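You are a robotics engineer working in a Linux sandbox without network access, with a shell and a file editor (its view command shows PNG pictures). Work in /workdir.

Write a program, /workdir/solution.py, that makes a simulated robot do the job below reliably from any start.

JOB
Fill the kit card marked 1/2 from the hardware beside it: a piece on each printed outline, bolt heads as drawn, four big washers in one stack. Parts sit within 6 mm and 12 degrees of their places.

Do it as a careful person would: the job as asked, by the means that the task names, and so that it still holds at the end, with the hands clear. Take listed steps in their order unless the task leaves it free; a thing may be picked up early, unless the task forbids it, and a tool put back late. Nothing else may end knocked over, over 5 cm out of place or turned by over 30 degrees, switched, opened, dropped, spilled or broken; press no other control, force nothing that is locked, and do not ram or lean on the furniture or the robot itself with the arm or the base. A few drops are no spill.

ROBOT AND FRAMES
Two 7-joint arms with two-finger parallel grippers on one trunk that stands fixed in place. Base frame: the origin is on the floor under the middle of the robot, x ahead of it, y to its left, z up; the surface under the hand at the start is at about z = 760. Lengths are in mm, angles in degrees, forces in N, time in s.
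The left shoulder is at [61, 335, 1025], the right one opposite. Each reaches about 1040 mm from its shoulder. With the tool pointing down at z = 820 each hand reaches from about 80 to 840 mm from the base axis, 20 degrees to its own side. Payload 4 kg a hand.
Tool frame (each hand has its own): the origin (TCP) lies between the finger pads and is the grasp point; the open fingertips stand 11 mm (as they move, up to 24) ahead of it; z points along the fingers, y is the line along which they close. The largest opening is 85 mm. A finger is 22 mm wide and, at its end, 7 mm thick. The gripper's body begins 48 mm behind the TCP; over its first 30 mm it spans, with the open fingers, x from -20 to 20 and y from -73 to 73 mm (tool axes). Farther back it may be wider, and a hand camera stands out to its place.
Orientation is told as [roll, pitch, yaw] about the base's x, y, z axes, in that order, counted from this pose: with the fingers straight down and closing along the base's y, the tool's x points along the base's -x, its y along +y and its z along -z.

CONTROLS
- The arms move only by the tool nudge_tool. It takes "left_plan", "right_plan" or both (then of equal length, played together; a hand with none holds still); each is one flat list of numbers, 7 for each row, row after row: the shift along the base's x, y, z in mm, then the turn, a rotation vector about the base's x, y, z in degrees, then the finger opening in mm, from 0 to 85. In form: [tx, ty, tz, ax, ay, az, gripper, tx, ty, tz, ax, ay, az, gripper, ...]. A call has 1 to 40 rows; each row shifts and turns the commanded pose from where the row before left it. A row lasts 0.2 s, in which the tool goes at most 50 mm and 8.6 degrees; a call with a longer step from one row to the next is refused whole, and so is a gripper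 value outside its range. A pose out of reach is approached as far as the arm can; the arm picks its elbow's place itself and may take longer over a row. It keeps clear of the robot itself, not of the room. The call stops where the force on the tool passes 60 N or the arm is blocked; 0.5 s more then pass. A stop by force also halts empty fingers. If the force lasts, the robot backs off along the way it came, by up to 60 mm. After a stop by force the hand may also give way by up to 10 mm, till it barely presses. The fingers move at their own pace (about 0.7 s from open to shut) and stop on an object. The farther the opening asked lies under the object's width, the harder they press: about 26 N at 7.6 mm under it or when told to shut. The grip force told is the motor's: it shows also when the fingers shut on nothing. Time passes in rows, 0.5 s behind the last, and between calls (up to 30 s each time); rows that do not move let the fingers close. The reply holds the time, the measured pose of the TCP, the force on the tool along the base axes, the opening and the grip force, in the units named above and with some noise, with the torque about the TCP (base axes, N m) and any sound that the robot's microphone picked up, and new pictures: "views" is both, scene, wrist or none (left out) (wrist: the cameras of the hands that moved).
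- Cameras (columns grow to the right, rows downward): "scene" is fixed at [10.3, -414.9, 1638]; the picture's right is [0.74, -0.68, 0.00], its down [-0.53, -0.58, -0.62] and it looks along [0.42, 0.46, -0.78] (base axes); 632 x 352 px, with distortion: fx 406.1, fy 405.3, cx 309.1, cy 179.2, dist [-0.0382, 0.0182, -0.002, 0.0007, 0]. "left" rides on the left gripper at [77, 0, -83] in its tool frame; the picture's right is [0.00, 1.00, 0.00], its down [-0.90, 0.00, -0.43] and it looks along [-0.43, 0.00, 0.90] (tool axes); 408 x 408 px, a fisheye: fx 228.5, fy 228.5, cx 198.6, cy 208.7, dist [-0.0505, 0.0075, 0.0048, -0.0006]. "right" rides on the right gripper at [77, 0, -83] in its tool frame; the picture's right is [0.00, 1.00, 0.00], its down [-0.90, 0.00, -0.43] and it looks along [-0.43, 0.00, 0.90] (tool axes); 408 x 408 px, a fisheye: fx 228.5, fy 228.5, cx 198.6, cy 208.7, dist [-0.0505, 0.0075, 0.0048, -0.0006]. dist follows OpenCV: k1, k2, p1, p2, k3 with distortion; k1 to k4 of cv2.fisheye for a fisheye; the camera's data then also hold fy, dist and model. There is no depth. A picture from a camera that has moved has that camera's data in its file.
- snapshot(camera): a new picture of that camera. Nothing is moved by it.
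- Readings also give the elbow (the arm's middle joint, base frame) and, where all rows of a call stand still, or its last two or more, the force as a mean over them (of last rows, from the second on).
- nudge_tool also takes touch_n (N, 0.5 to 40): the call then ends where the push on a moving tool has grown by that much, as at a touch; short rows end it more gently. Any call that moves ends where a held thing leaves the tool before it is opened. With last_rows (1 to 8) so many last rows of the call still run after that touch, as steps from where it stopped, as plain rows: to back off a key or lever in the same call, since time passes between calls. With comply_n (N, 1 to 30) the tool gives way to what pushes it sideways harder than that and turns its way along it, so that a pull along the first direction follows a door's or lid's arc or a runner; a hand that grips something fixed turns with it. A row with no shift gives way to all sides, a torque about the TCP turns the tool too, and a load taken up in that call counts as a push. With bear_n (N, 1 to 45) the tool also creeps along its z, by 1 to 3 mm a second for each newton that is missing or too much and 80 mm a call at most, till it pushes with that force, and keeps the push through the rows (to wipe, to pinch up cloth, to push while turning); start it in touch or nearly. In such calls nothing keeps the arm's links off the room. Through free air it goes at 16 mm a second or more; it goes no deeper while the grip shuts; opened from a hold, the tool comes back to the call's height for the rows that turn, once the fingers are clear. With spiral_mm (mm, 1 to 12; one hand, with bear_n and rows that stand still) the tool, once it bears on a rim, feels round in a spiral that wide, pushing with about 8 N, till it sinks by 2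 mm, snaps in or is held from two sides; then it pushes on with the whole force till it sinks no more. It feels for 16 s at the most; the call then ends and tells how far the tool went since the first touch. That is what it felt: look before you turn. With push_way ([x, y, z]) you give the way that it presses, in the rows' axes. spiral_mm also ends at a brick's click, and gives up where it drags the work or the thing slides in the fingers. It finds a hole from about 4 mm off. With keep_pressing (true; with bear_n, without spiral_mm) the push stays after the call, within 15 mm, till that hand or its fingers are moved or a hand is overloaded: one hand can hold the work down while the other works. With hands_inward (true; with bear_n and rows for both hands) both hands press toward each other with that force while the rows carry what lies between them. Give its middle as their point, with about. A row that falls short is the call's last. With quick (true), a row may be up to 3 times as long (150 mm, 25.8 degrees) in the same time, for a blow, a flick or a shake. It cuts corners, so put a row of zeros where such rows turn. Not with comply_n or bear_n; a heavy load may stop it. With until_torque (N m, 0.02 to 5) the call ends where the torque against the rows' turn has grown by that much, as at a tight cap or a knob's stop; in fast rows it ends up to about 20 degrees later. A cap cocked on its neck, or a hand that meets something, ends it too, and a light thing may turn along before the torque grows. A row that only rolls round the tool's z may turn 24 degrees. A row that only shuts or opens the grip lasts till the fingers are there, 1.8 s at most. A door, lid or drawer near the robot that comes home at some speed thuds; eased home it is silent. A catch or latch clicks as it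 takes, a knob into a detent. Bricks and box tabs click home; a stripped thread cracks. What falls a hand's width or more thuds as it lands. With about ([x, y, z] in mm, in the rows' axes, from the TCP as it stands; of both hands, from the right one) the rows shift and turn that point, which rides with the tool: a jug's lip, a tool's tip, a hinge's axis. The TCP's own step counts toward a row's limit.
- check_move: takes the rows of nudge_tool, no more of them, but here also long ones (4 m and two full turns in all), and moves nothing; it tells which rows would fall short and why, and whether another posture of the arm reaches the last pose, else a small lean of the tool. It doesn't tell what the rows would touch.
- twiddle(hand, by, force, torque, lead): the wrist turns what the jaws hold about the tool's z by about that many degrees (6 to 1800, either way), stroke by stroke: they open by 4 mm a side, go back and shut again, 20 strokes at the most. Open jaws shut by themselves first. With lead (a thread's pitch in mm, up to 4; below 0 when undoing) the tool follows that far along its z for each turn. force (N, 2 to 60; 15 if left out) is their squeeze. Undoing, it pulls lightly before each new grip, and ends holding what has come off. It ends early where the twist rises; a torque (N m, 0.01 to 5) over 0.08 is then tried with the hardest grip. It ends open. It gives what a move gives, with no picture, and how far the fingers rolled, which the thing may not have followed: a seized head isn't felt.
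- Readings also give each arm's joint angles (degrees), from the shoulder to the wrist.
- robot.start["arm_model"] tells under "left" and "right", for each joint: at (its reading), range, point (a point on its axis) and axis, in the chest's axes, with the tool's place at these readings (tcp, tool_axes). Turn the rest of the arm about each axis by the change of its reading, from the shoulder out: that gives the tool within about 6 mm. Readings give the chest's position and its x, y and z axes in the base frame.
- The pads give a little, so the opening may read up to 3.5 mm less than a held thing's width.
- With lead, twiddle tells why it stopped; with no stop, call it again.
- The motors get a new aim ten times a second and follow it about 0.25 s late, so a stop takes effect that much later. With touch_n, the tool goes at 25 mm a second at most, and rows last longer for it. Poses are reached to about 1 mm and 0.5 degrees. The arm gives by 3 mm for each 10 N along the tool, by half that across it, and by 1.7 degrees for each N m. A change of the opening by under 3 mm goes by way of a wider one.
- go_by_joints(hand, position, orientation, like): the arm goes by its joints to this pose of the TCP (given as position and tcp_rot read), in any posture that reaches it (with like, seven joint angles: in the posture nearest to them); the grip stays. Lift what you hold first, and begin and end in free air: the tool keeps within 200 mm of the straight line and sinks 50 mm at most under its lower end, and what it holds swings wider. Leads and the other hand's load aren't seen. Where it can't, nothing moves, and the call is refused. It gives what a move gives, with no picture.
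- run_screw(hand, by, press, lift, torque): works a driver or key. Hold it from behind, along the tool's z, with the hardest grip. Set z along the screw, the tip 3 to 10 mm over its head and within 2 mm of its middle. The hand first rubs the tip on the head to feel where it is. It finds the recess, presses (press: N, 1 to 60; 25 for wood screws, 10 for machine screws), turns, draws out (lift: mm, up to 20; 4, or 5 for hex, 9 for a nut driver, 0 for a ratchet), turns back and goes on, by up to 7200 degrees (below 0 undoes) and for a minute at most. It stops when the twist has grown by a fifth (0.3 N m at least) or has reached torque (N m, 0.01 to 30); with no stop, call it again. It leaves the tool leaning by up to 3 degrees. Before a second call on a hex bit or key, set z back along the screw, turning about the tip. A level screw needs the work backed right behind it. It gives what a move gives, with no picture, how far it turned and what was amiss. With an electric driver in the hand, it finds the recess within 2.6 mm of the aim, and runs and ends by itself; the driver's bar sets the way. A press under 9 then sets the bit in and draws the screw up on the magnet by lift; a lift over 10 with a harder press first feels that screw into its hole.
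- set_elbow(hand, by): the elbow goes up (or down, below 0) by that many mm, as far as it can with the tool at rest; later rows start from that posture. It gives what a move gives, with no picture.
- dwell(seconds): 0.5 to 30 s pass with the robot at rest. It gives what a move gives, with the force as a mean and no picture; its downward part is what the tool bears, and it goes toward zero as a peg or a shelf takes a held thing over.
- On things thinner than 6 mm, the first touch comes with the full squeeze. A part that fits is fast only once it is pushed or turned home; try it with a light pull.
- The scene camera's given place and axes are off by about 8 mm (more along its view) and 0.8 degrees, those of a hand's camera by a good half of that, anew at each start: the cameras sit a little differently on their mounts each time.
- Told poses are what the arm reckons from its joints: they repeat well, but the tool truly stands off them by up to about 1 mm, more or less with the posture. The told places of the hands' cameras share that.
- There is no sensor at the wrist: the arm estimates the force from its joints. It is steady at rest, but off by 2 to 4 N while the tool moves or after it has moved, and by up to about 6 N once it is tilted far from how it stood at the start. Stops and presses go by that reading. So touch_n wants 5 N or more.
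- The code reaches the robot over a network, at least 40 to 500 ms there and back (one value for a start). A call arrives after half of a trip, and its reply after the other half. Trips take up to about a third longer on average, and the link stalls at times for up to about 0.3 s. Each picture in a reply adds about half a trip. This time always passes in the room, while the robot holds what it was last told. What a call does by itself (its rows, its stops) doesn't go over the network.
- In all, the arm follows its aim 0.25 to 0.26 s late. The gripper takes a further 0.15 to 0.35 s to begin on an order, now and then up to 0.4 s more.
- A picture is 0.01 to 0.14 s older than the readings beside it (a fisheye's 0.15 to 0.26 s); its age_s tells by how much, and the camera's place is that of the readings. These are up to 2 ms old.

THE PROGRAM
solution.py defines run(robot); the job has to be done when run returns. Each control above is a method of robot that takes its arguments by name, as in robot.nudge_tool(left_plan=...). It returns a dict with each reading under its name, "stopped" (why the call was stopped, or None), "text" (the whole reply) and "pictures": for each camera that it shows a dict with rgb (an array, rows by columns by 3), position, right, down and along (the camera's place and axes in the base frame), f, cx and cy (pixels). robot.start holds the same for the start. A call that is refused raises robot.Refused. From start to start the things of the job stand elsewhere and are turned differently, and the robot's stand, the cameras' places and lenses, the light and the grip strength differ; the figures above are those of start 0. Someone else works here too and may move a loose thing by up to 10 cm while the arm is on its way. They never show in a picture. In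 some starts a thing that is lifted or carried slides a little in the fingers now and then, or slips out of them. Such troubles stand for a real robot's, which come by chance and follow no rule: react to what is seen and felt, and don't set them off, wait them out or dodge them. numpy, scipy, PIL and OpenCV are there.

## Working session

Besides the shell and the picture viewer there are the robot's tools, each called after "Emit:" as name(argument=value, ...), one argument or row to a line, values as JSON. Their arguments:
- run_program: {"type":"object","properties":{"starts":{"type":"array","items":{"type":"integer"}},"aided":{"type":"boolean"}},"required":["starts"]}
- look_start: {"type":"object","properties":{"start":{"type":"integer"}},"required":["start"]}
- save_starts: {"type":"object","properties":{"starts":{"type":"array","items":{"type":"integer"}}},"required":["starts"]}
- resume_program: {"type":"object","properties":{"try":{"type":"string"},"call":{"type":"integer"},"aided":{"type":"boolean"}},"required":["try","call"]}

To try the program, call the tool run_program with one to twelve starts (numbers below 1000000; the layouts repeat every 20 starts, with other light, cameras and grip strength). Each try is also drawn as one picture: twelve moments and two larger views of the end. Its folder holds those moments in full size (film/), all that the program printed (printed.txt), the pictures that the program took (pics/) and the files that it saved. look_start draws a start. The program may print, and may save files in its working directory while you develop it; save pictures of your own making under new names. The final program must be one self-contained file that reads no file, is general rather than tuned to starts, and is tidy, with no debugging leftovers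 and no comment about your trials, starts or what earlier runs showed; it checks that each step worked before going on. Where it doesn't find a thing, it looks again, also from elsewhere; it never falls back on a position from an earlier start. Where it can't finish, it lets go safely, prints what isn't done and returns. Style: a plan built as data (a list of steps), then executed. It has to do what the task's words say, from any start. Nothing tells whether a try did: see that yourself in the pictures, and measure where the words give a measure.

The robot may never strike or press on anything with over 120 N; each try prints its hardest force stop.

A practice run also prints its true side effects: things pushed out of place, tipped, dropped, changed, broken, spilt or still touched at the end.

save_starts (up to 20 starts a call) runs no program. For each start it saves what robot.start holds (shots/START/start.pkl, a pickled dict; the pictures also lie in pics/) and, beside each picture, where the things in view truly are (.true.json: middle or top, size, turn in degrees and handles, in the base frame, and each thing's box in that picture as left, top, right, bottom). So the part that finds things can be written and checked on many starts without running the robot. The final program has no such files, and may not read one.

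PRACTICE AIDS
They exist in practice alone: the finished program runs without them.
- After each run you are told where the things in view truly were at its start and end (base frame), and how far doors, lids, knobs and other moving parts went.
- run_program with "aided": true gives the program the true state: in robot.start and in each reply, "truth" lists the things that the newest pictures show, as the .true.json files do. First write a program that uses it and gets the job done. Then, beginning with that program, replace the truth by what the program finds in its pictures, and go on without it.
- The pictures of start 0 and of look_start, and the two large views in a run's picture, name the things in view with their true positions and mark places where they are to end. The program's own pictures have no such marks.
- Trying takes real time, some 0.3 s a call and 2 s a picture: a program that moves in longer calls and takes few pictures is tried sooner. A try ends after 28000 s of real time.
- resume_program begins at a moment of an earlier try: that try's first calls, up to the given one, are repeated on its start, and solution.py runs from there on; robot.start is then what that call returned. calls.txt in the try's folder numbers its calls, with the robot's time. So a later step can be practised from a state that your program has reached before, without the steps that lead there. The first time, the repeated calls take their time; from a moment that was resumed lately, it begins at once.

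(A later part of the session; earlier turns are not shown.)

View /workdir/v/a.png

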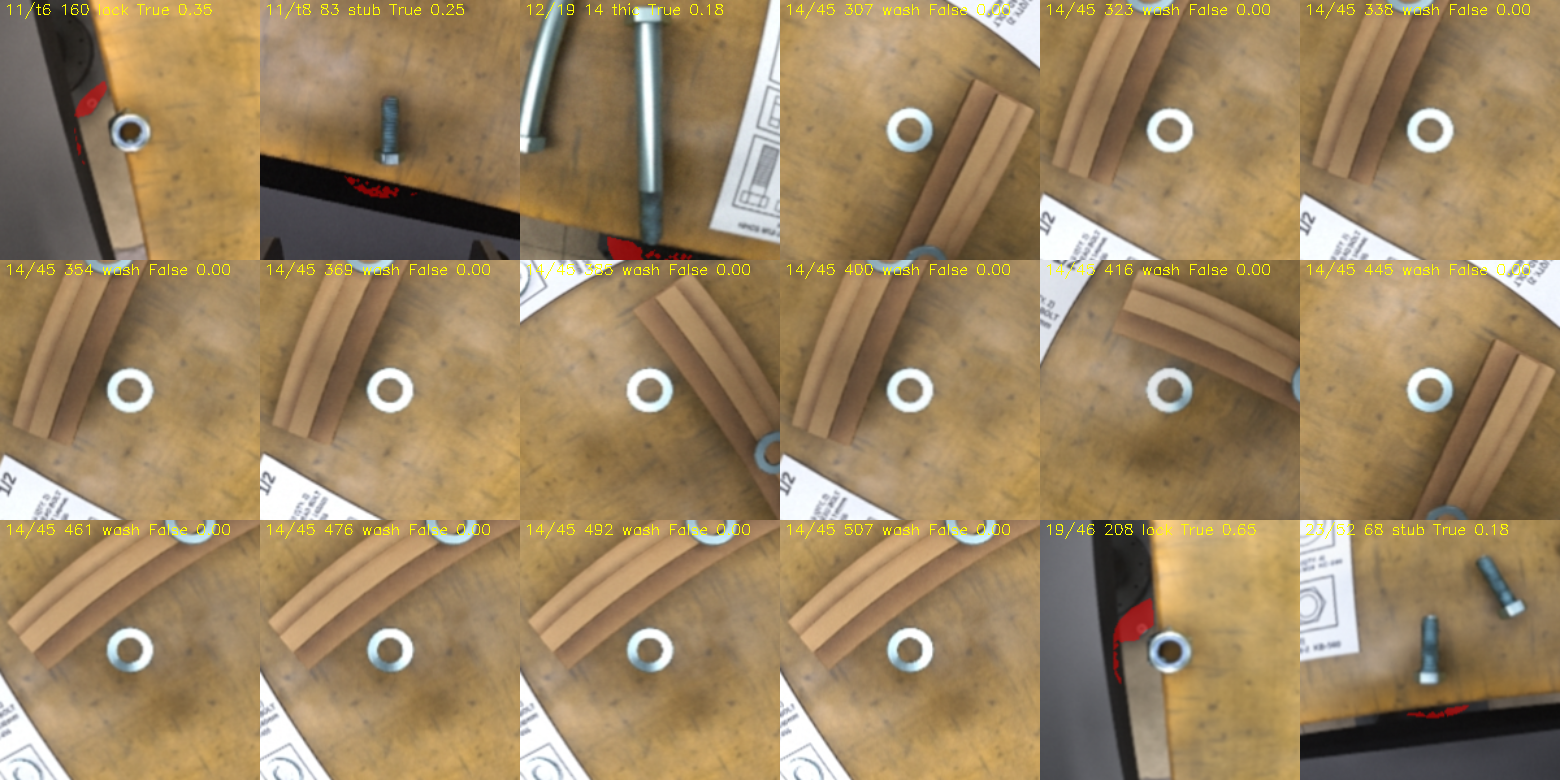

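```bash
cd /workdir; wc -l src/*.py; cat build.sh; cat src/a_head.py src/b_view.py
```

```text
  176 src/a_head.py
  104 src/b_view.py
  134 src/c_card.py
  323 src/d_parts.py
  124 src/e_arm.py
  104 src/f_plan.py
  377 src/g_job.py
   63 src/z_debug.py
 1405 total
#!/bin/bash
cd /workdir
if [ "$1" = final ]; then cat src/[a-y]_*.py > solution.py; else cat src/[a-y]_*.py src/z_debug.py $2 > solution.py; fi
python -c "import solution" && wc -l solution.py
"""Fill kit card 1/2 with the bolts, nuts and washers that lie beside it.

The hand cameras are calibrated on the card's print, and parts are found by fitting their
outlines to the pictures. The job is a list of steps (make_plan) that Job.execute carries out.
Lengths are in mm, angles in degrees, places in the base frame.
"""
import contextlib
import copy
import itertools
from collections import deque, namedtuple
from dataclasses import dataclass

import cv2
import numpy as np
from scipy.optimize import least_squares
from scipy.spatial import cKDTree
from scipy.spatial.transform import Rotation

# ---------------------------------------------------------------- the kit

BENCH_Z = 760.0
CARD_Z = BENCH_Z + 3.0
RIDGE_Z = BENCH_Z + 20.0  # top of the strip that carries the washers
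STRIP_LENGTH = 200.0
CARD_HALF = np.array([119.0, 100.0])

# The boxes printed on card 1/2, in the card's own axes: left, bottom, right, top.
CARD_BOXES = [(-107.8, 11.1, 59.2, 80.1), (-107.8, -22.8, 5.4, 6.2), (-107.8, -79.6, 8.4, -28.7),
              (22.3, -79.6, 105.1, -44.6), (66.1, -22.8, 107.1, 18.2)]

# What to expect on crossing an edge outward, as weights for: redder, lighter, and any change
# of light that is not a printed line.
UNSEEN = (0.0, 0.0, 0.0)
BORDER = (1.0, 0.0, 0.5)
HOLE = (-1.0, 0.0, 0.5)
LIGHTER = (0.0, 1.5, 0.0)
INTO_TINT = (-2.0, 0.0, 0.0)
OUT_OF_TINT = (2.0, 0.0, 0.0)
INTO_SHINE = (0.0, 1.3, 1.0)
OUT_OF_SHINE = (0.0, -0.7, 0.7)
INTO_WALL = (-0.5, -1.0, 0.0)
OUT_OF_WALL = (0.5, 1.0, 0.0)

# drums: the convex pieces along a part's axis (a bolt's runs from head to tip), each as
#     (sides, corner radius, from, to).
# border: the kind of edge round the drums.
# rings: further circles, as (radius, height, edge on the camera's side, edge on the far side).
# rest, droop: height of the middle and slope of the axis of a part that lies on a flat surface.
# width, hold: size between the fingers, and where along a bolt they take it.
# period: the turn after which the part looks the same.
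# sure: the edge score from which a fit counts as the part.
SURE = 1.5
Kind = namedtuple("Kind", "name drums border rings rest droop width hold period sure", defaults=(SURE,))


def bolt(name, length, shank, head, head_height, droop, hold):
    neck = head_height - length / 2
    drums = ((6, head / np.sqrt(3), 0.6 - length / 2, neck),  # both ends are chamfered
             (20, shank / 2, neck, length / 2 - shank / 8))
    rest = shank / 2 + length / 2 * np.sin(np.radians(droop)) - 0.2
    return Kind(name, drums, BORDER, (), rest, droop, shank, hold, 360)


THICK = bolt("thick bolt", 150, 16, 24, 10, droop=1.7, hold=-6)
HANDLE = bolt("handle bolt", 97.5, 12, 18, 7.5, droop=2, hold=-4.5)
STUBBY_LENGTH = 42.5
STUBBY = bolt("stubby bolt", STUBBY_LENGTH, 12, 18, 7.5, droop=5.5, hold=2)
NUT = Kind("lock nut", ((6, 13.9, -7.5, 4), (24, 11.4, 4, 7.5)), BORDER, ((7, 7.5, LIGHTER, LIGHTER),),
           rest=8, droop=0, width=24, hold=0, period=60)
WASHER = Kind("washer", ((32, 15.1, -1.5, 1.5),), UNSEEN, ((15.1, 1.5, BORDER, BORDER), (8.5, 1.5, HOLE, HOLE)),
              rest=1.5, droop=0, width=30, hold=0, period=30)
# On the card, a washer shows by little more than the tint of its walls and the shine of its top.
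PALE_WASHER = WASHER._replace(sure=1.05, rings=(
    (15.9, -1.5, OUT_OF_TINT, UNSEEN), (15.9, 1.5, UNSEEN, OUT_OF_TINT), (14.8, 1.5, OUT_OF_SHINE, OUT_OF_SHINE),
    (7.7, 1.5, INTO_TINT, UNSEEN), (7.7, -1.5, UNSEEN, INTO_TINT), (8.8, 1.5, INTO_SHINE, INTO_SHINE)))


def stack(count):
    """A stack on the white card shows by its darker walls. The pose is the top washer's."""
    foot = 1.5 - 3 * count
    rings = ((15.1, foot, OUT_OF_WALL, UNSEEN), (15.1, 1.5, INTO_WALL, (0.3, 0.0, 0.5)),
             (8.5, 1.5, (0.0, 0.5, 0.3), OUT_OF_WALL))
    return WASHER._replace(drums=((32, 15.1, foot, 1.5),), rings=rings, rest=-foot, sure=0.9)


# A printed outline: its place and turn in the card's axes, and how many pieces it takes.
Slot = namedtuple("Slot", "name kind u v turn pieces")
STACK = Slot("washer stack", WASHER, 87, -2, 0, 4)
SLOTS = [*(Slot(f"thick bolt {i + 1}", THICK, -24, v, 0, 1) for i, v in enumerate((63, 29))),
         Slot("handle bolt", HANDLE, -51, -8, 0, 1),
         *(Slot(f"stubby bolt {i + 1}", STUBBY, -93 + 29 * i, -54, 90, 1) for i in range(4)),
         *(Slot(f"lock nut {i + 1}", NUT, u, -62, 0, 1) for i, u in enumerate((43, 85))),
         STACK]


# ---------------------------------------------------------------- geometry

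HALF_TURN = np.array([0, 0, 0, 0, 0, 180.0])


def wrap(angle, period=360.0):
    return (angle + period / 2) % period - period / 2


def heading(angle):
    return np.array([np.cos(np.radians(angle)), np.sin(np.radians(angle))])


def bearing(vector):
    return np.degrees(np.arctan2(vector[1], vector[0]))


def distance(a, b):
    """Distance seen from above."""
    return float(np.hypot(a[0] - b[0], a[1] - b[1]))


def rotation(pose):
    """A pose is [x, y, z, roll, pitch, yaw]; several may be given as rows."""
    return Rotation.from_euler("xyz", np.asarray(pose, float)[..., 3:], degrees=True)


def to_base(pose, points):
    pose = np.asarray(pose, float)
    return points @ np.swapaxes(rotation(pose).as_matrix(), -1, -2) + pose[..., None, :3]


def to_local(pose, points):
    return (points - pose[:3]) @ rotation(pose).as_matrix()


def at_height(pose, z):
    return np.r_[pose[:2], z, pose[3:]]


def follow(pose, old, new, period=360.0):
    """The pose carried along by a thing that has shifted and turned on the bench from old to new."""
    turn = wrap(new[5] - old[5], period)
    x, y = pose[:2] - old[:2]
    return np.r_[new[:2] + x * heading(turn) + y * heading(turn + 90), pose[2:5], pose[5] + turn]


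def box_corners(low, high):
    return np.array(list(itertools.product(*zip(low, high))), float)


def climb(score, pose, reach, step, rounds=3):
    """The best pose on a grid round the given one, refined on finer grids, and its score."""
    pose, reach, step = (np.array(a, float) for a in (pose, reach, step))
    for _ in range(rounds + 1):
        counts = np.round(reach / step).astype(int)
        axes = [np.arange(-n, n + 1) * s for n, s in zip(counts, step)]
        poses = pose + np.stack(np.meshgrid(*axes), -1).reshape(-1, 6)
        scores = np.concatenate([score(poses[i:i + 1000]) for i in range(0, len(poses), 1000)])
        pose = poses[scores.argmax()]
        step = step / 2
        reach = np.where(counts > 0, step * (2 if np.count_nonzero(counts) < 4 else 1), 0)
    return pose, float(scores.max())


def fingertip(opening):
    """How far the fingertips stand ahead of the TCP; they swing on an arc."""
    return min(24.0, np.sqrt(57.5 ** 2 - max(0.0, opening / 2 - 5.5) ** 2) - 33.0)


def hand_boxes(opening):
    """The fingers and their links as boxes round the TCP, in the axes of an upright hand at yaw 0."""
    half, tip = opening / 2, -fingertip(opening)
    left = [((-11, half, tip), (11, half + 7.5, tip + 38)),
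            ((-14, half, tip + 32), (14, half + 27, tip + 55)),
            ((-20, 0.5 * half, tip + 55), (20, 0.6 * half + 44, tip + 72)),
            ((-20, 0, tip + 72), (20, 0.25 * half + 62, 100))]
    right = [((low[0], -high[1], low[2]), (high[0], -low[1], high[2])) for low, high in left]
    return np.array(left + right, float)


# ---------------------------------------------------------------- pictures

def lookup(image, pixels):
    """Bilinear samples at pixels (..., 2); zero outside the image."""
    grid = pixels.reshape(-1, pixels.shape[-2], 2).astype(np.float32)
    values = cv2.remap(image, grid, None, cv2.INTER_LINEAR)
    return values.reshape(pixels.shape[:-1] + image.shape[2:])


def disc(size):
    return cv2.getStructuringElement(cv2.MORPH_ELLIPSE, (size, size))


def blur(image, sigma):
    return cv2.GaussianBlur(image, (0, 0), sigma)


def fill_hull(image, pixels, value):
    hull = cv2.convexHull(np.round(pixels * 16).astype(np.int32))
    cv2.fillConvexPoly(image, hull, value, shift=4)


def level_grid(centre, half, cell, z):
    """Points of a level square; columns run along x and rows along y."""
    steps = np.arange(-half, half + cell / 2, cell)
    x, y = np.meshgrid(centre[0] + steps, centre[1] + steps)
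    return np.stack([x, y, np.full_like(x, z)], -1)


class View:
    """One picture of a hand camera, with its geometry and the maps that the searches use."""

    def __init__(self, reply, side, mount):
        self.picture = reply["pictures"][side]
        self.focal = np.array([self.picture["f"], self.picture["fy"]])
        self.centre = np.array([self.picture["cx"], self.picture["cy"]])
        self.position, self.axes = self._pose(mount)
        self.colour = np.log(np.asarray(self.picture["rgb"], np.float32) + 10)
        self.light = self.colour.mean(2)
        self.redness = self.colour[..., 0] - self.colour[..., 1]  # zinc has less than wood or card
        unprinted = cv2.morphologyEx(self.light, cv2.MORPH_CLOSE, disc(5))
        self.clear = self._clear_pixels(reply, side)
        self.ink = blur(np.minimum(unprinted - self.light, 0.4), 1.0) * self.clear
        slopes = [cv2.Sobel(blur(image, 0.7), cv2.CV_32F, *order) / 8
                  for image in (self.redness, self.light, unprinted) for order in ((1, 0), (0, 1))]
        self.slopes = np.dstack(slopes) * self.clear[..., None]

    def _pose(self, mount):
        """The told camera pose, corrected by a shift and a rotation vector in the camera's axes."""
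        told = np.stack([self.picture[key] for key in ("right", "down", "along")], 1)
        turn = Rotation.from_rotvec(mount[3:], degrees=True).as_matrix()
        return np.asarray(self.picture["position"]) + told @ mount[:3], told @ turn

    def remounted(self, mount):
        view = copy.copy(self)
        view.position, view.axes = self._pose(mount)
        return view

    def masked(self, kept):
        view = copy.copy(self)
        view.slopes = self.slopes * kept[..., None]
        return view

    def _clear_pixels(self, reply, side):
        """1 where neither the hand nor the rim of the lens hides the bench."""
        rows, columns = np.indices(self.light.shape)
        radius = np.hypot(columns - self.centre[0], rows - self.centre[1]) / self.focal[0]
        hidden = ((radius > 0.85) & (self.light < np.log(18))).astype(np.uint8)
        hand = np.r_[reply[side + "_position"], reply[side + "_tcp_rot"]]
        for low, high in hand_boxes(reply[side + "_gripper_width"]):
            fill_hull(hidden, self.project(to_base(hand, box_corners(low, high))), 1)
        hidden[[0, -1]] = hidden[:, [0, -1]] = 1
        return 1 - cv2.dilate(hidden, disc(9)).astype(np.float32)

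    def _stretch(self, angle):
        return np.polyval([*self.picture["dist"][::-1], 1.0], angle * angle)

    def project(self, points):
        rays = (points - self.position) @ self.axes
        across = np.hypot(rays[..., 0], rays[..., 1]) + 1e-9
        angle = np.minimum(np.arctan2(across, rays[..., 2]), 1.6)
        return self.centre + self.focal * rays[..., :2] * (angle * self._stretch(angle) / across)[..., None]

    def on_level(self, pixels, z):
        """Where the rays through the pixels meet the height z."""
        offsets = (pixels - self.centre) / self.focal
        angle = radius = np.linalg.norm(offsets, axis=-1, keepdims=True) + 1e-9
        for _ in range(8):
            angle = radius / self._stretch(angle)
        rays = np.concatenate([offsets / radius * np.sin(angle), np.cos(angle)], -1) @ self.axes.T
        return self.position + rays * (z - self.position[2]) / rays[..., 2:]

    def ground(self, z):
        return self.on_level(np.moveaxis(np.indices(self.light.shape)[::-1], 0, -1), z)

    def slide(self, point, z):
        """The point at height z that looks the same from this camera."""
        ray = point - self.position
        return self.position + ray * (z - self.position[2]) / ray[2]

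    def sees(self, points):
        return lookup(self.clear, self.project(points)) > 0.99
```

```bash
cd /workdir; cat src/f_plan.py src/g_job.py
```

```text
# ---------------------------------------------------------------- grasps and routes

RELEASE_SWING = 22.0  # letting go, the fingers spring this much wider than the part
SCRAPE = 2.3  # at a flat washer, the fingertips are aimed this far into the ground to slide along it
PITCHES = (0, 6, -6, 12, -12, 18, -18, 24, -24)

# A way to close the fingers on a part: its size between them, how far they stand off its middle
# along the hand's heading, the hand's roll, and the turns that the hand may have against the part.
Grip = namedtuple("Grip", "width hold roll turns")
Grasp = namedtuple("Grasp", "pick place opening width")


class Obstacles:
    """The parts, the bins and other low things that a hand has to keep clear of."""

    def __init__(self, parts, bins, others):
        points = np.vstack([*others, *map(surface_points, parts)])
        self.points = np.vstack([points, bins])
        self.parts, self.bins = cKDTree(points[:, :2]), cKDTree(bins[:, :2])
        self.back = bins[:, 0].min(initial=np.inf)  # taller things stand behind the bins' front

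    def clearance(self, hand, opening):
        """The least gap between the fingers and any obstacle; negative where they overlap."""
        near = self.points[np.linalg.norm(self.points[:, :2] - hand[:2], axis=1) < 100]
        local, boxes = to_local(hand, near)[:, None], hand_boxes(opening)
        return np.maximum(boxes[:, 0] - local, local - boxes[:, 1]).max(-1).min(initial=np.inf)

    def trespass(self, hands, margin=0):
        """How far the camera or the wrist stand out over the back of the bench."""
        fronts = to_base(hands, np.array([[-80.0, 0, 95], [0, 0, 250]]))[..., 0] + [25, 60]
        return np.maximum(fronts.max(-1) + margin - self.back, 0)


def grips(kind):
    if not is_bolt(kind):
        shifts = (0, 3.5, -3.5, 7, -7) if is_washer(kind) else (0,)
        return [Grip(kind.width, shift, 0, range(0, 360, kind.period)) for shift in shifts]
    endwise = [Grip(STUBBY_LENGTH, 0, 0, (90, 270))] if kind is STUBBY else []
    choices = itertools.product((0, 5, -5, 10, -10, 15, -15), (0, 4, -2), ((1, 0), (-1, 180)))
    return endwise + [Grip(kind.width, sign * (kind.hold + shift), roll, (turn,))
                      for roll, shift, (sign, turn) in choices]


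def holding_pose(grip, pose, depth, pitch, yaw):
    """The hand's pose with its fingertips past the part's middle by depth."""
    hand = np.r_[pose[:2] + grip.hold * heading(yaw), pose[2], grip.roll, pitch, yaw]
    return np.r_[to_base(hand, np.array([[0, 0, fingertip(grip.width) - depth]]))[0], hand[3:]]


def plan_grasp(arm, part, target, obstacles):
    """The best way to take a part and set it at the target; it leans only for reach or room."""
    kind = part.kind
    on_ridge = part.pose[2] > RIDGE_Z
    ground_gap = -SCRAPE if is_washer(kind) else 1.2
    raised = at_height(target, target[2] + max(0.6 - ground_gap, 0.2))
    leeway = (0, 1.3, -1.3) if is_bolt(kind) else (0,)

    def options(pose, turns, margins, asides, grip, depth, pitch):
        easy = arm.easy_yaw(pose)
        for turn, margin, aside in itertools.product(turns, margins, asides):
            hand = holding_pose(grip, pose, depth, pitch, easy + wrap(pose[5] + turn - easy))
            hand[:2] += aside * heading(hand[5] + 90)
            gap = min(obstacles.clearance(hand, opening) for opening in (grip.width, grip.width + margin))
            cost = (1000 * arm.overreach(hand) + 3 * max(abs(hand[5] - easy) - 130, 0) + 2 * obstacles.trespass(hand)
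                    + 40 * max(4 - gap, 0) + 12 * (margins[0] - margin) + 20 * abs(aside))
            yield cost, turn, hand, grip.width + margin

    best = (np.inf, None)
    for grip, pitch in itertools.product(grips(kind), PITCHES):
        corner = np.abs(np.sin(np.radians([grip.roll, pitch]))) @ [grip.width / 2 + 15, 11]
        depth = kind.rest - ground_gap - corner
        style = (20 * (abs(grip.roll) + abs(pitch)) + 8 * abs(abs(grip.hold) - abs(kind.hold))
                 + 500 * max(0.3 * kind.rest - depth, 0))
        if style > best[0]:
            continue
        picks = options(part.pose, (0, 180) if on_ridge else grip.turns, (16, 9), (0,), grip, depth, pitch)
        places = options(raised, grip.turns, (RELEASE_SWING,), leeway, grip, depth, pitch)
        for (cost, turn, pick, opening), (place_cost, place_turn, place, _) in itertools.product(picks, places):
            cost = cost + place_cost + style + abs(pick[5] - place[5]) + 0.3 * abs(pick[5] - arm.aim[5])
            if (turn - place_turn) % kind.period == 0 and cost < best[0]:
                best = (cost, Grasp(pick, place, opening, grip.width))
    if arm.overreach(best[1][:2]).max() > 10:
        raise Mishap(f"the {arm.side} hand cannot reach")
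    return best[1]


def plan_route(arm, end, obstacles, load=None):
    """A waypoint and the end. The load (points round the TCP) keeps off the bins, and passes over
    other parts as little as may be, so that it would not fall on them."""
    middle = (arm.aim + end) / 2
    offsets = range(-160, 161, 40)
    vias = np.array([np.r_[middle[:3] + [x, y, 0], (arm.aim + share * (end - arm.aim))[3:]]
                     for x, y, share in itertools.product(offsets, offsets, (0.5, 0, 1))])
    path = np.concatenate([np.linspace(arm.aim, vias, 14, endpoint=False), np.linspace(vias, end, 15)])
    hands = ((path[1:] + path[:-1]) / 2).reshape(-1, 6)
    hazard = 1 + 2 * arm.overreach(hands) + 0.2 * obstacles.trespass(hands)
    if load is not None:
        points = to_base(hands, load)[..., :2]
        hazard += 6 * (obstacles.parts.query(points)[0].min(1) < 20)
        hazard += 20 * np.maximum(30 - obstacles.bins.query(points)[0].min(1), 0)
    effort = np.linalg.norm(np.diff(path, axis=0) * [1, 1, 1, 2, 2, 2], axis=-1)
    return vias[(effort * hazard.reshape(effort.shape)).sum(0).argmin()], end


# ---------------------------------------------------------------- the job

CLOSE_ENOUGH = (4.2, 8.5)  # mm and degrees; what is seen to be farther off is set down again
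PARK_X, PARK_Z = 370.0, 1030.0

# Places to look from: ahead of the card's middle, toward the arm's side, above the bench, and the yaw.
CALIBRATION_SPOTS = [(-30, 0, 150, 180), (-10, -15, 95, 260), (-40, 75, 120, 180), (-10, 15, 95, 100),
                     (-40, -75, 170, 180)]
INSPECTION_SPOTS = [(-50, 70, 125, 180), (-15, 0, 115, 180), (-50, -70, 125, 180), (-90, 0, 135, 180)]
SURVEY_SPOTS = [[(-10, 200, 170, 180), (-10, 360, 170, 180), (-115, 285, 170, 60)],
                [(40, 300, 170, 110), (40, 490, 170, 110), (-105, 440, 150, 50), (-105, 230, 150, 50)]]
SEARCH_PLACES = [(330, 0), (330, -150), (330, 200), (450, -100)]

Step = namedtuple("Step", "action side details", defaults=((),))


class Job:
    """What is known of the bench, and the actions that the plan names."""

    def __init__(self, robot):
        self.robot = robot
        self.arms = {side: Arm(robot, side) for side in ("left", "right")}
        self.card = None
        self.bins = self.strip = self.felt = np.empty((0, 3))
        self.ridge_yaw = 90.0
        self.loose = []
        self.placed = {}  # slot -> the part last seen or felt there
        self.squared = False
        self.surveys = {side: itertools.cycle(SURVEY_SPOTS) for side in self.arms}

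    def execute(self, plan):
        """Carry out the steps in order. Where one fails for good, its hand lets go and clears off."""
        for action, side, details in plan:
            try:
                action(self, self.arms[side], *details)
            except Mishap as mishap:
                print(f"{action.__name__}: {mishap}")
                for retreat in (self.withdraw, self.park):
                    with contextlib.suppress(Mishap):
                        retreat(self.arms[side])
                return

    # ---- what is known

    def target(self, slot, layer=0):
        place = to_base(self.card, np.array([[slot.u, slot.v, 0.0]]))[0]
        return resting_pose(slot.kind, place, self.card[5] + slot.turn, CARD_Z + 3 * layer)

    def drawn(self, slot):
        return Part(slot.kind, self.target(slot))

    def pieces(self, slot):
        if slot not in self.placed:
            return 0
        return round((self.placed[slot].kind.rest + 1.5) / 3) if slot is STACK else 1

    def sits_right(self, slot):
        pose, target = self.placed[slot].pose, self.target(slot)
        turn = abs(wrap(pose[5] - target[5], slot.kind.period))
        return distance(pose, target) < CLOSE_ENOUGH[0] and (self.squared if slot is STACK else turn < CLOSE_ENOUGH[1])

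    def is_done(self, slot):
        return self.pieces(slot) == slot.pieces and self.sits_right(slot)

    def unfinished(self):
        return [slot for slot in SLOTS if not self.is_done(slot)]

    def parts(self):
        return self.loose + list(self.placed.values())

    def obstacles(self, but=None):
        """What is in the way, apart from the given part; to one thinner than the card, its edge is."""
        edge = [edge_points(self.card)] if but and but.pose[2] < CARD_Z else []
        return Obstacles([part for part in self.parts() if part is not but], self.bins, [self.strip, self.felt, *edge])

    def record(self, slot, part):
        if part is None:
            self.placed.pop(slot, None)
        else:
            self.placed[slot] = part

    def add_loose(self, part):
        self.loose = [other for other in self.loose if not overlap(other, part)] + [part]

    def forget(self, part):
        self.loose = [other for other in self.loose if other is not part]
        self.placed = {slot: other for slot, other in self.placed.items() if other is not part}

    def set_card(self, card):
        for part in self.placed.values():
            part.pose = follow(part.pose, self.card, card)
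        self.card = card

    def supply(self, arm, slot):
        """A loose part for the slot on the card or the arm's side: one in the way, else the nearest."""
        parts = [part for part in self.loose
                 if part.kind.name == slot.kind.name and arm.sign * (part.pose[1] - self.card[1]) > -160]
        return min(parts, key=lambda part: (not overlap(part, self.drawn(slot)), distance(part.pose, self.card)),
                   default=None)

    # ---- looking

    def look_from(self, arm, spot, centre=None):
        ahead, aside, height, yaw = spot
        x, y = (self.card if centre is None else centre)[:2]
        pose = np.array([x + ahead, y + arm.sign * aside, BENCH_Z + height, 0, 0, 180 + arm.sign * (yaw - 180)])
        obstacles = self.obstacles()
        pose[0] -= obstacles.trespass(pose, margin=20)
        return arm.look(*plan_route(arm, arm.within_reach(pose), obstacles), opening=85, exact=False)

    def look_down_on(self, arm, part, hand):
        """A close picture of the part, with the hand turned as given. It shades a washer on the card."""
        height, ahead = (TRAVEL_Z, 22.0) if part.kind is PALE_WASHER else (BENCH_Z + 100, 55.0)
        pose = at_height(hand, height)
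        pose[:2] += part.pose[:2] - to_base(pose, np.array([[-ahead, 0, 0]]))[0, :2]
        return arm.look(*plan_route(arm, arm.within_reach(pose), self.obstacles()), opening=85, exact=False)

    def track_card(self, arm, view):
        """Bring the card's pose up to date, from a second picture where this one shows too little."""
        card = find_card(view, self.card, needed=0.35)
        if card is None:
            over = np.r_[self.card[:2] + 30 * heading(arm.aim[5]), BENCH_Z + 130, 0, 0, arm.aim[5]]
            card = find_card(arm.look(arm.within_reach(over), stride=30), self.card, needed=0.35)
        if card is None:
            raise Mishap("the card is not in sight")
        self.set_card(card)

    def locate_card(self, arm):
        views = [View(self.robot.start, side, np.zeros(6)) for side in self.arms]
        patches = [next(white_rectangles(view)) for view in views]
        places = [patch for patch in patches if abs(patch[1]) < 250 and 250 < patch[0] < 650]
        for place in places + SEARCH_PLACES:
            view = self.look_from(arm, CALIBRATION_SPOTS[0], place)
            self.card = find_card(view, calibrated=False)
            if self.card is not None:
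                self.bins = bin_points(view, self.card)
                return
        raise Mishap("card 1/2 is not to be seen")

    def calibrate(self, arm):
        """Find how the camera truly sits, from pictures of the card taken while it lay still."""
        sightings = deque(maxlen=len(CALIBRATION_SPOTS))
        for spot in CALIBRATION_SPOTS * 3:
            view = self.look_from(arm, spot)
            card = find_card(view, self.card, calibrated=False)
            if card is None:
                continue
            self.set_card(at_height(card, CARD_Z))
            sightings.append((view, card))
            if len(sightings) < sightings.maxlen:
                continue
            mount, card, worst = calibrate_mount(sightings)
            if worst < 0.8:
                arm.mount, arm.calibrated = mount, True
                self.set_card(card)
                self.bins = np.vstack([bin_points(view.remounted(mount), card) for view, _ in sightings])
                return
        raise Mishap("the pictures of the card do not agree")

    def note_loose(self, views):
        """Replace the loose parts within sight by those that the views show."""
        lacking = dict.fromkeys(slot.kind for slot in SLOTS if self.pieces(slot) < slot.pieces)
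        fits = [triangulate(views, view, part)
                for view in views for part in detect_parts(view, self.card, lacking, self.placed.values())]
        self.loose = [part for part in self.loose if part.kind is PALE_WASHER or not best_views(views, part)]
        fresh = []
        for part in sorted(filter(None, fits), key=merit, reverse=True) + self.loose:
            if not any(overlap(part, other) for other in fresh):
                fresh.append(part)
        self.loose = fresh
        self.note_strip()

    def note_strip(self):
        """The washers on the ridge tell how the strip lies. All washers are gripped square to it."""
        washers = [part.pose for part in self.loose if is_washer(part.kind)]
        pairs = list(itertools.combinations([pose for pose in washers if pose[2] > RIDGE_Z], 2))
        if pairs:
            first, last = max(pairs, key=lambda pair: distance(*pair))
            self.ridge_yaw, self.strip = bearing(last - first), strip_points(first, last)
            self.strip = self.strip[off_card(self.card, self.strip) > 5]
        for pose in washers:
            pose[5] = self.ridge_yaw

    def survey(self, arm):
        """Look over the bench on the arm's side, each time from other places."""
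        self.note_loose([self.look_from(arm, spot) for spot in next(self.surveys[arm.side])])

    def inspect(self, arm):
        """See from several sides what lies on each outline, and what lies astray on the card."""
        views = []
        for spot in INSPECTION_SPOTS:
            view, before = self.look_from(arm, spot), self.card
            self.track_card(arm, view)
            views = (views if distance(before, self.card) < 4 else []) + [view]
        self.check_slots(views, SLOTS)
        self.note_loose(views)
        if 0 < self.pieces(STACK) + sum(is_washer(part.kind) for part in self.loose) < STACK.pieces:
            self.search_card(arm, washer_hints(views, self.card, self.parts())[:3])

    def search_card(self, arm, hints):
        """Look closely where a missing washer may lie."""
        for hint in hints:
            washer = confirm_part([self.look_down_on(arm, hint, arm.aim)], hint, 10)
            if washer and not any(overlap(washer, part) for part in self.parts()):
                self.add_loose(washer)
                return

    def check_slots(self, views, slots):
        for slot in slots:
            if slot is STACK:
                if slot in self.placed:
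                    seen = confirm_part(views, self.placed[slot], 6)
                    self.squared &= seen is not None and distance(seen.pose, self.target(slot)) < CLOSE_ENOUGH[0]
                continue
            showing = best_views(views, self.drawn(slot))
            if showing:
                self.record(slot, confirm_part(showing, self.drawn(slot), 8))

    # ---- handling

    def park(self, arm):
        """Draw the hand back and up, then aside, out of the other's way."""
        aside = arm.sign * 400 if self.card is None else self.card[1] + arm.sign * 300
        back = np.array([min(arm.aim[0], PARK_X), arm.aim[1], PARK_Z, 0, 0, arm.aim[5]])
        arm.move(arm.within_reach(back), opening=85, exact=False)
        arm.untwist(np.array([PARK_X, aside, PARK_Z, 0, 0, 180]))

    def withdraw(self, arm):
        """Set down whatever is held, and lift the hand clear."""
        if arm.is_holding():
            arm.lower(at_height(arm.aim, BENCH_Z + fingertip(0) + 1))
        if arm.opening == 0 or arm.is_holding():
            arm.let_go()
        arm.rise()

    def take(self, arm, kind, grasp):
        """Go down and close on a part. Where that fails, the fingers will be set elsewhere next time."""
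        blocked = arm.lower(grasp.pick, stride=5) > 3
        tips = to_base(arm.aim, np.array([[0, sign * (grasp.opening / 2 + 4), -fingertip(grasp.opening)]
                                          for sign in (1, -1)]))
        try:
            if blocked and not is_washer(kind):  # a leaning washer stands higher than it seems
                raise Mishap(f"the fingers met something above the {kind.name}")
            arm.set_fingers(0)
            arm.check_hold(grasp.width)
        except Mishap:
            self.felt = np.vstack([self.felt, tips])
            raise

    def transfer(self, arm, part, slot):
        """Take a part to its outline, looking at each just before the hand goes down."""
        layer = self.pieces(slot) if slot is STACK else 0
        card, obstacles = self.card, self.obstacles(but=part)
        grasp = plan_grasp(arm, part, self.target(slot, layer), obstacles)
        seen = confirm_part([self.look_down_on(arm, part, grasp.pick)], part, 7)
        self.forget(part)
        if seen is None:
            raise Mishap(f"the {part.kind.name} is no longer where it was seen")
        pick, place, opening, width = grasp = plan_grasp(arm, seen, self.target(slot, layer), obstacles)
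        load = to_local(pick, axis_points(seen))
        arm.move(*plan_route(arm, at_height(pick, TRAVEL_Z), obstacles), opening=opening)
        self.take(arm, part.kind, grasp)
        try:
            arm.rise()
            arm.check_hold(width)
            self.track_card(arm, arm.look(*plan_route(arm, at_height(place, TRAVEL_Z), obstacles, load), stride=30))
            place = follow(place, card, self.card)
            if distance(place, arm.aim) > 2:
                arm.move(*plan_route(arm, at_height(place, TRAVEL_Z), self.obstacles(), load), stride=30)
            blocked = arm.lower(place) > 7
            arm.check_hold(width)
            if blocked:
                raise Mishap("something lies on the outline")
        except Mishap:
            if arm.is_holding():
                arm.rise()
                arm.move(*plan_route(arm, at_height(pick, TRAVEL_Z), obstacles, load), stride=30)
            raise
        arm.let_go()
        arm.rise()

    def count_stack(self, arm):
        """Feel with the shut fingers how many washers lie on their outline. One that is seen to
        lie too far askew to build on counts as loose."""
        view = self.look_down_on(arm, Part(PALE_WASHER, self.target(STACK)), arm.aim)
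        self.track_card(arm, view)
        target = self.target(STACK)
        probe = plan_grasp(arm, self.drawn(STACK), target, self.obstacles(but=self.placed.get(STACK))).pick
        arm.move(*plan_route(arm, at_height(probe, TRAVEL_Z - 10), self.obstacles()), opening=0, rest=1)
        count = round((arm.lower(probe, stride=2.5) - 2.5) / 3)
        arm.rise()
        top = self.target(STACK, max(count - 1, 0))
        askew = askew_washer(view, self.card, top, 8 if count > 1 else CLOSE_ENOUGH[0])
        if askew:
            self.add_loose(askew)
            count = min(count, STACK.pieces) - (distance(askew.pose, target) < 24)
        self.squared = False
        self.record(STACK, Part(stack(count), self.target(STACK, count - 1)) if count > 0 else None)

    def square_stack(self, arm):
        """Pinch the stack from two sides, which centres every washer on the outline."""
        for yaw in (180, 180 - 90 * arm.sign):
            square = yaw + wrap(self.card[5] - yaw, 90)
            hand = holding_pose(grips(WASHER)[0], self.target(STACK), WASHER.rest + SCRAPE, 0, square)
            arm.move(at_height(hand, TRAVEL_Z), opening=WASHER.width + RELEASE_SWING)
            if arm.lower(hand) > 2:
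                raise Mishap("the fingers met something beside the stack")
            arm.set_fingers(WASHER.width - 4)
            arm.check_hold(WASHER.width)
            arm.let_go()
            arm.rise()
        self.count_stack(arm)
        self.squared = True

    def improve(self, arm, slot):
        """Bring one part to the slot or set right what lies there. False where the slot has to wait,
        as there is no part for it or another is in the way."""
        full = self.pieces(slot) >= slot.pieces
        part = self.placed[slot] if full else self.supply(arm, slot)
        if part is None or any(overlap(other, self.drawn(slot)) for other in self.loose if other is not part):
            return False
        if arm.is_twisted():
            self.park(arm)
        if slot is STACK and full:
            self.square_stack(arm)
            return True
        self.transfer(arm, part, slot)
        if slot is STACK:
            expected = self.pieces(slot) + 1
            self.count_stack(arm)
        else:
            expected = 1
            view = self.look_down_on(arm, self.drawn(slot), arm.aim)
            self.track_card(arm, view)
            self.check_slots([view], [other for other in SLOTS if other.kind is slot.kind])
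        if self.pieces(slot) < expected:
            raise Mishap("the part is not on its outline")
        return True

    def fill(self, arm, slot):
        for _ in range(slot.pieces + 4):
            try:
                if self.is_done(slot) or not self.improve(arm, slot):
                    return
            except Mishap as mishap:
                print(f"{slot.name}: {mishap}; looking again")
                self.withdraw(arm)
                if slot is STACK:
                    self.count_stack(arm)
                self.survey(arm)
                self.inspect(arm)


OPENING = [Step(Job.park, "right"), Step(Job.park, "left"), Step(Job.locate_card, "left")]


def make_plan(job, side):
    """A hand's turn: it brings what lies on its side, to the farthest outlines first."""
    arm = job.arms[side]
    slots = sorted(SLOTS, key=lambda slot: -distance(job.target(slot), arm.shoulder))
    fills = [Step(Job.fill, side, (slot,)) for slot in slots]
    return [Step(Job.inspect if arm.calibrated else Job.calibrate, side),
            Step(Job.survey, side),
            *fills,
            Step(Job.inspect, side),
            *fills,
            Step(Job.park, side)]


def run(robot):
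    job = Job(robot)
    job.execute(OPENING)
    for side in ("left", "right") * 3:
        if job.card is not None and job.unfinished():
            job.execute(make_plan(job, side))
    left = [slot.name for slot in job.unfinished()]
    print("Not done: " + ", ".join(left) if left else "The card is filled.")
```

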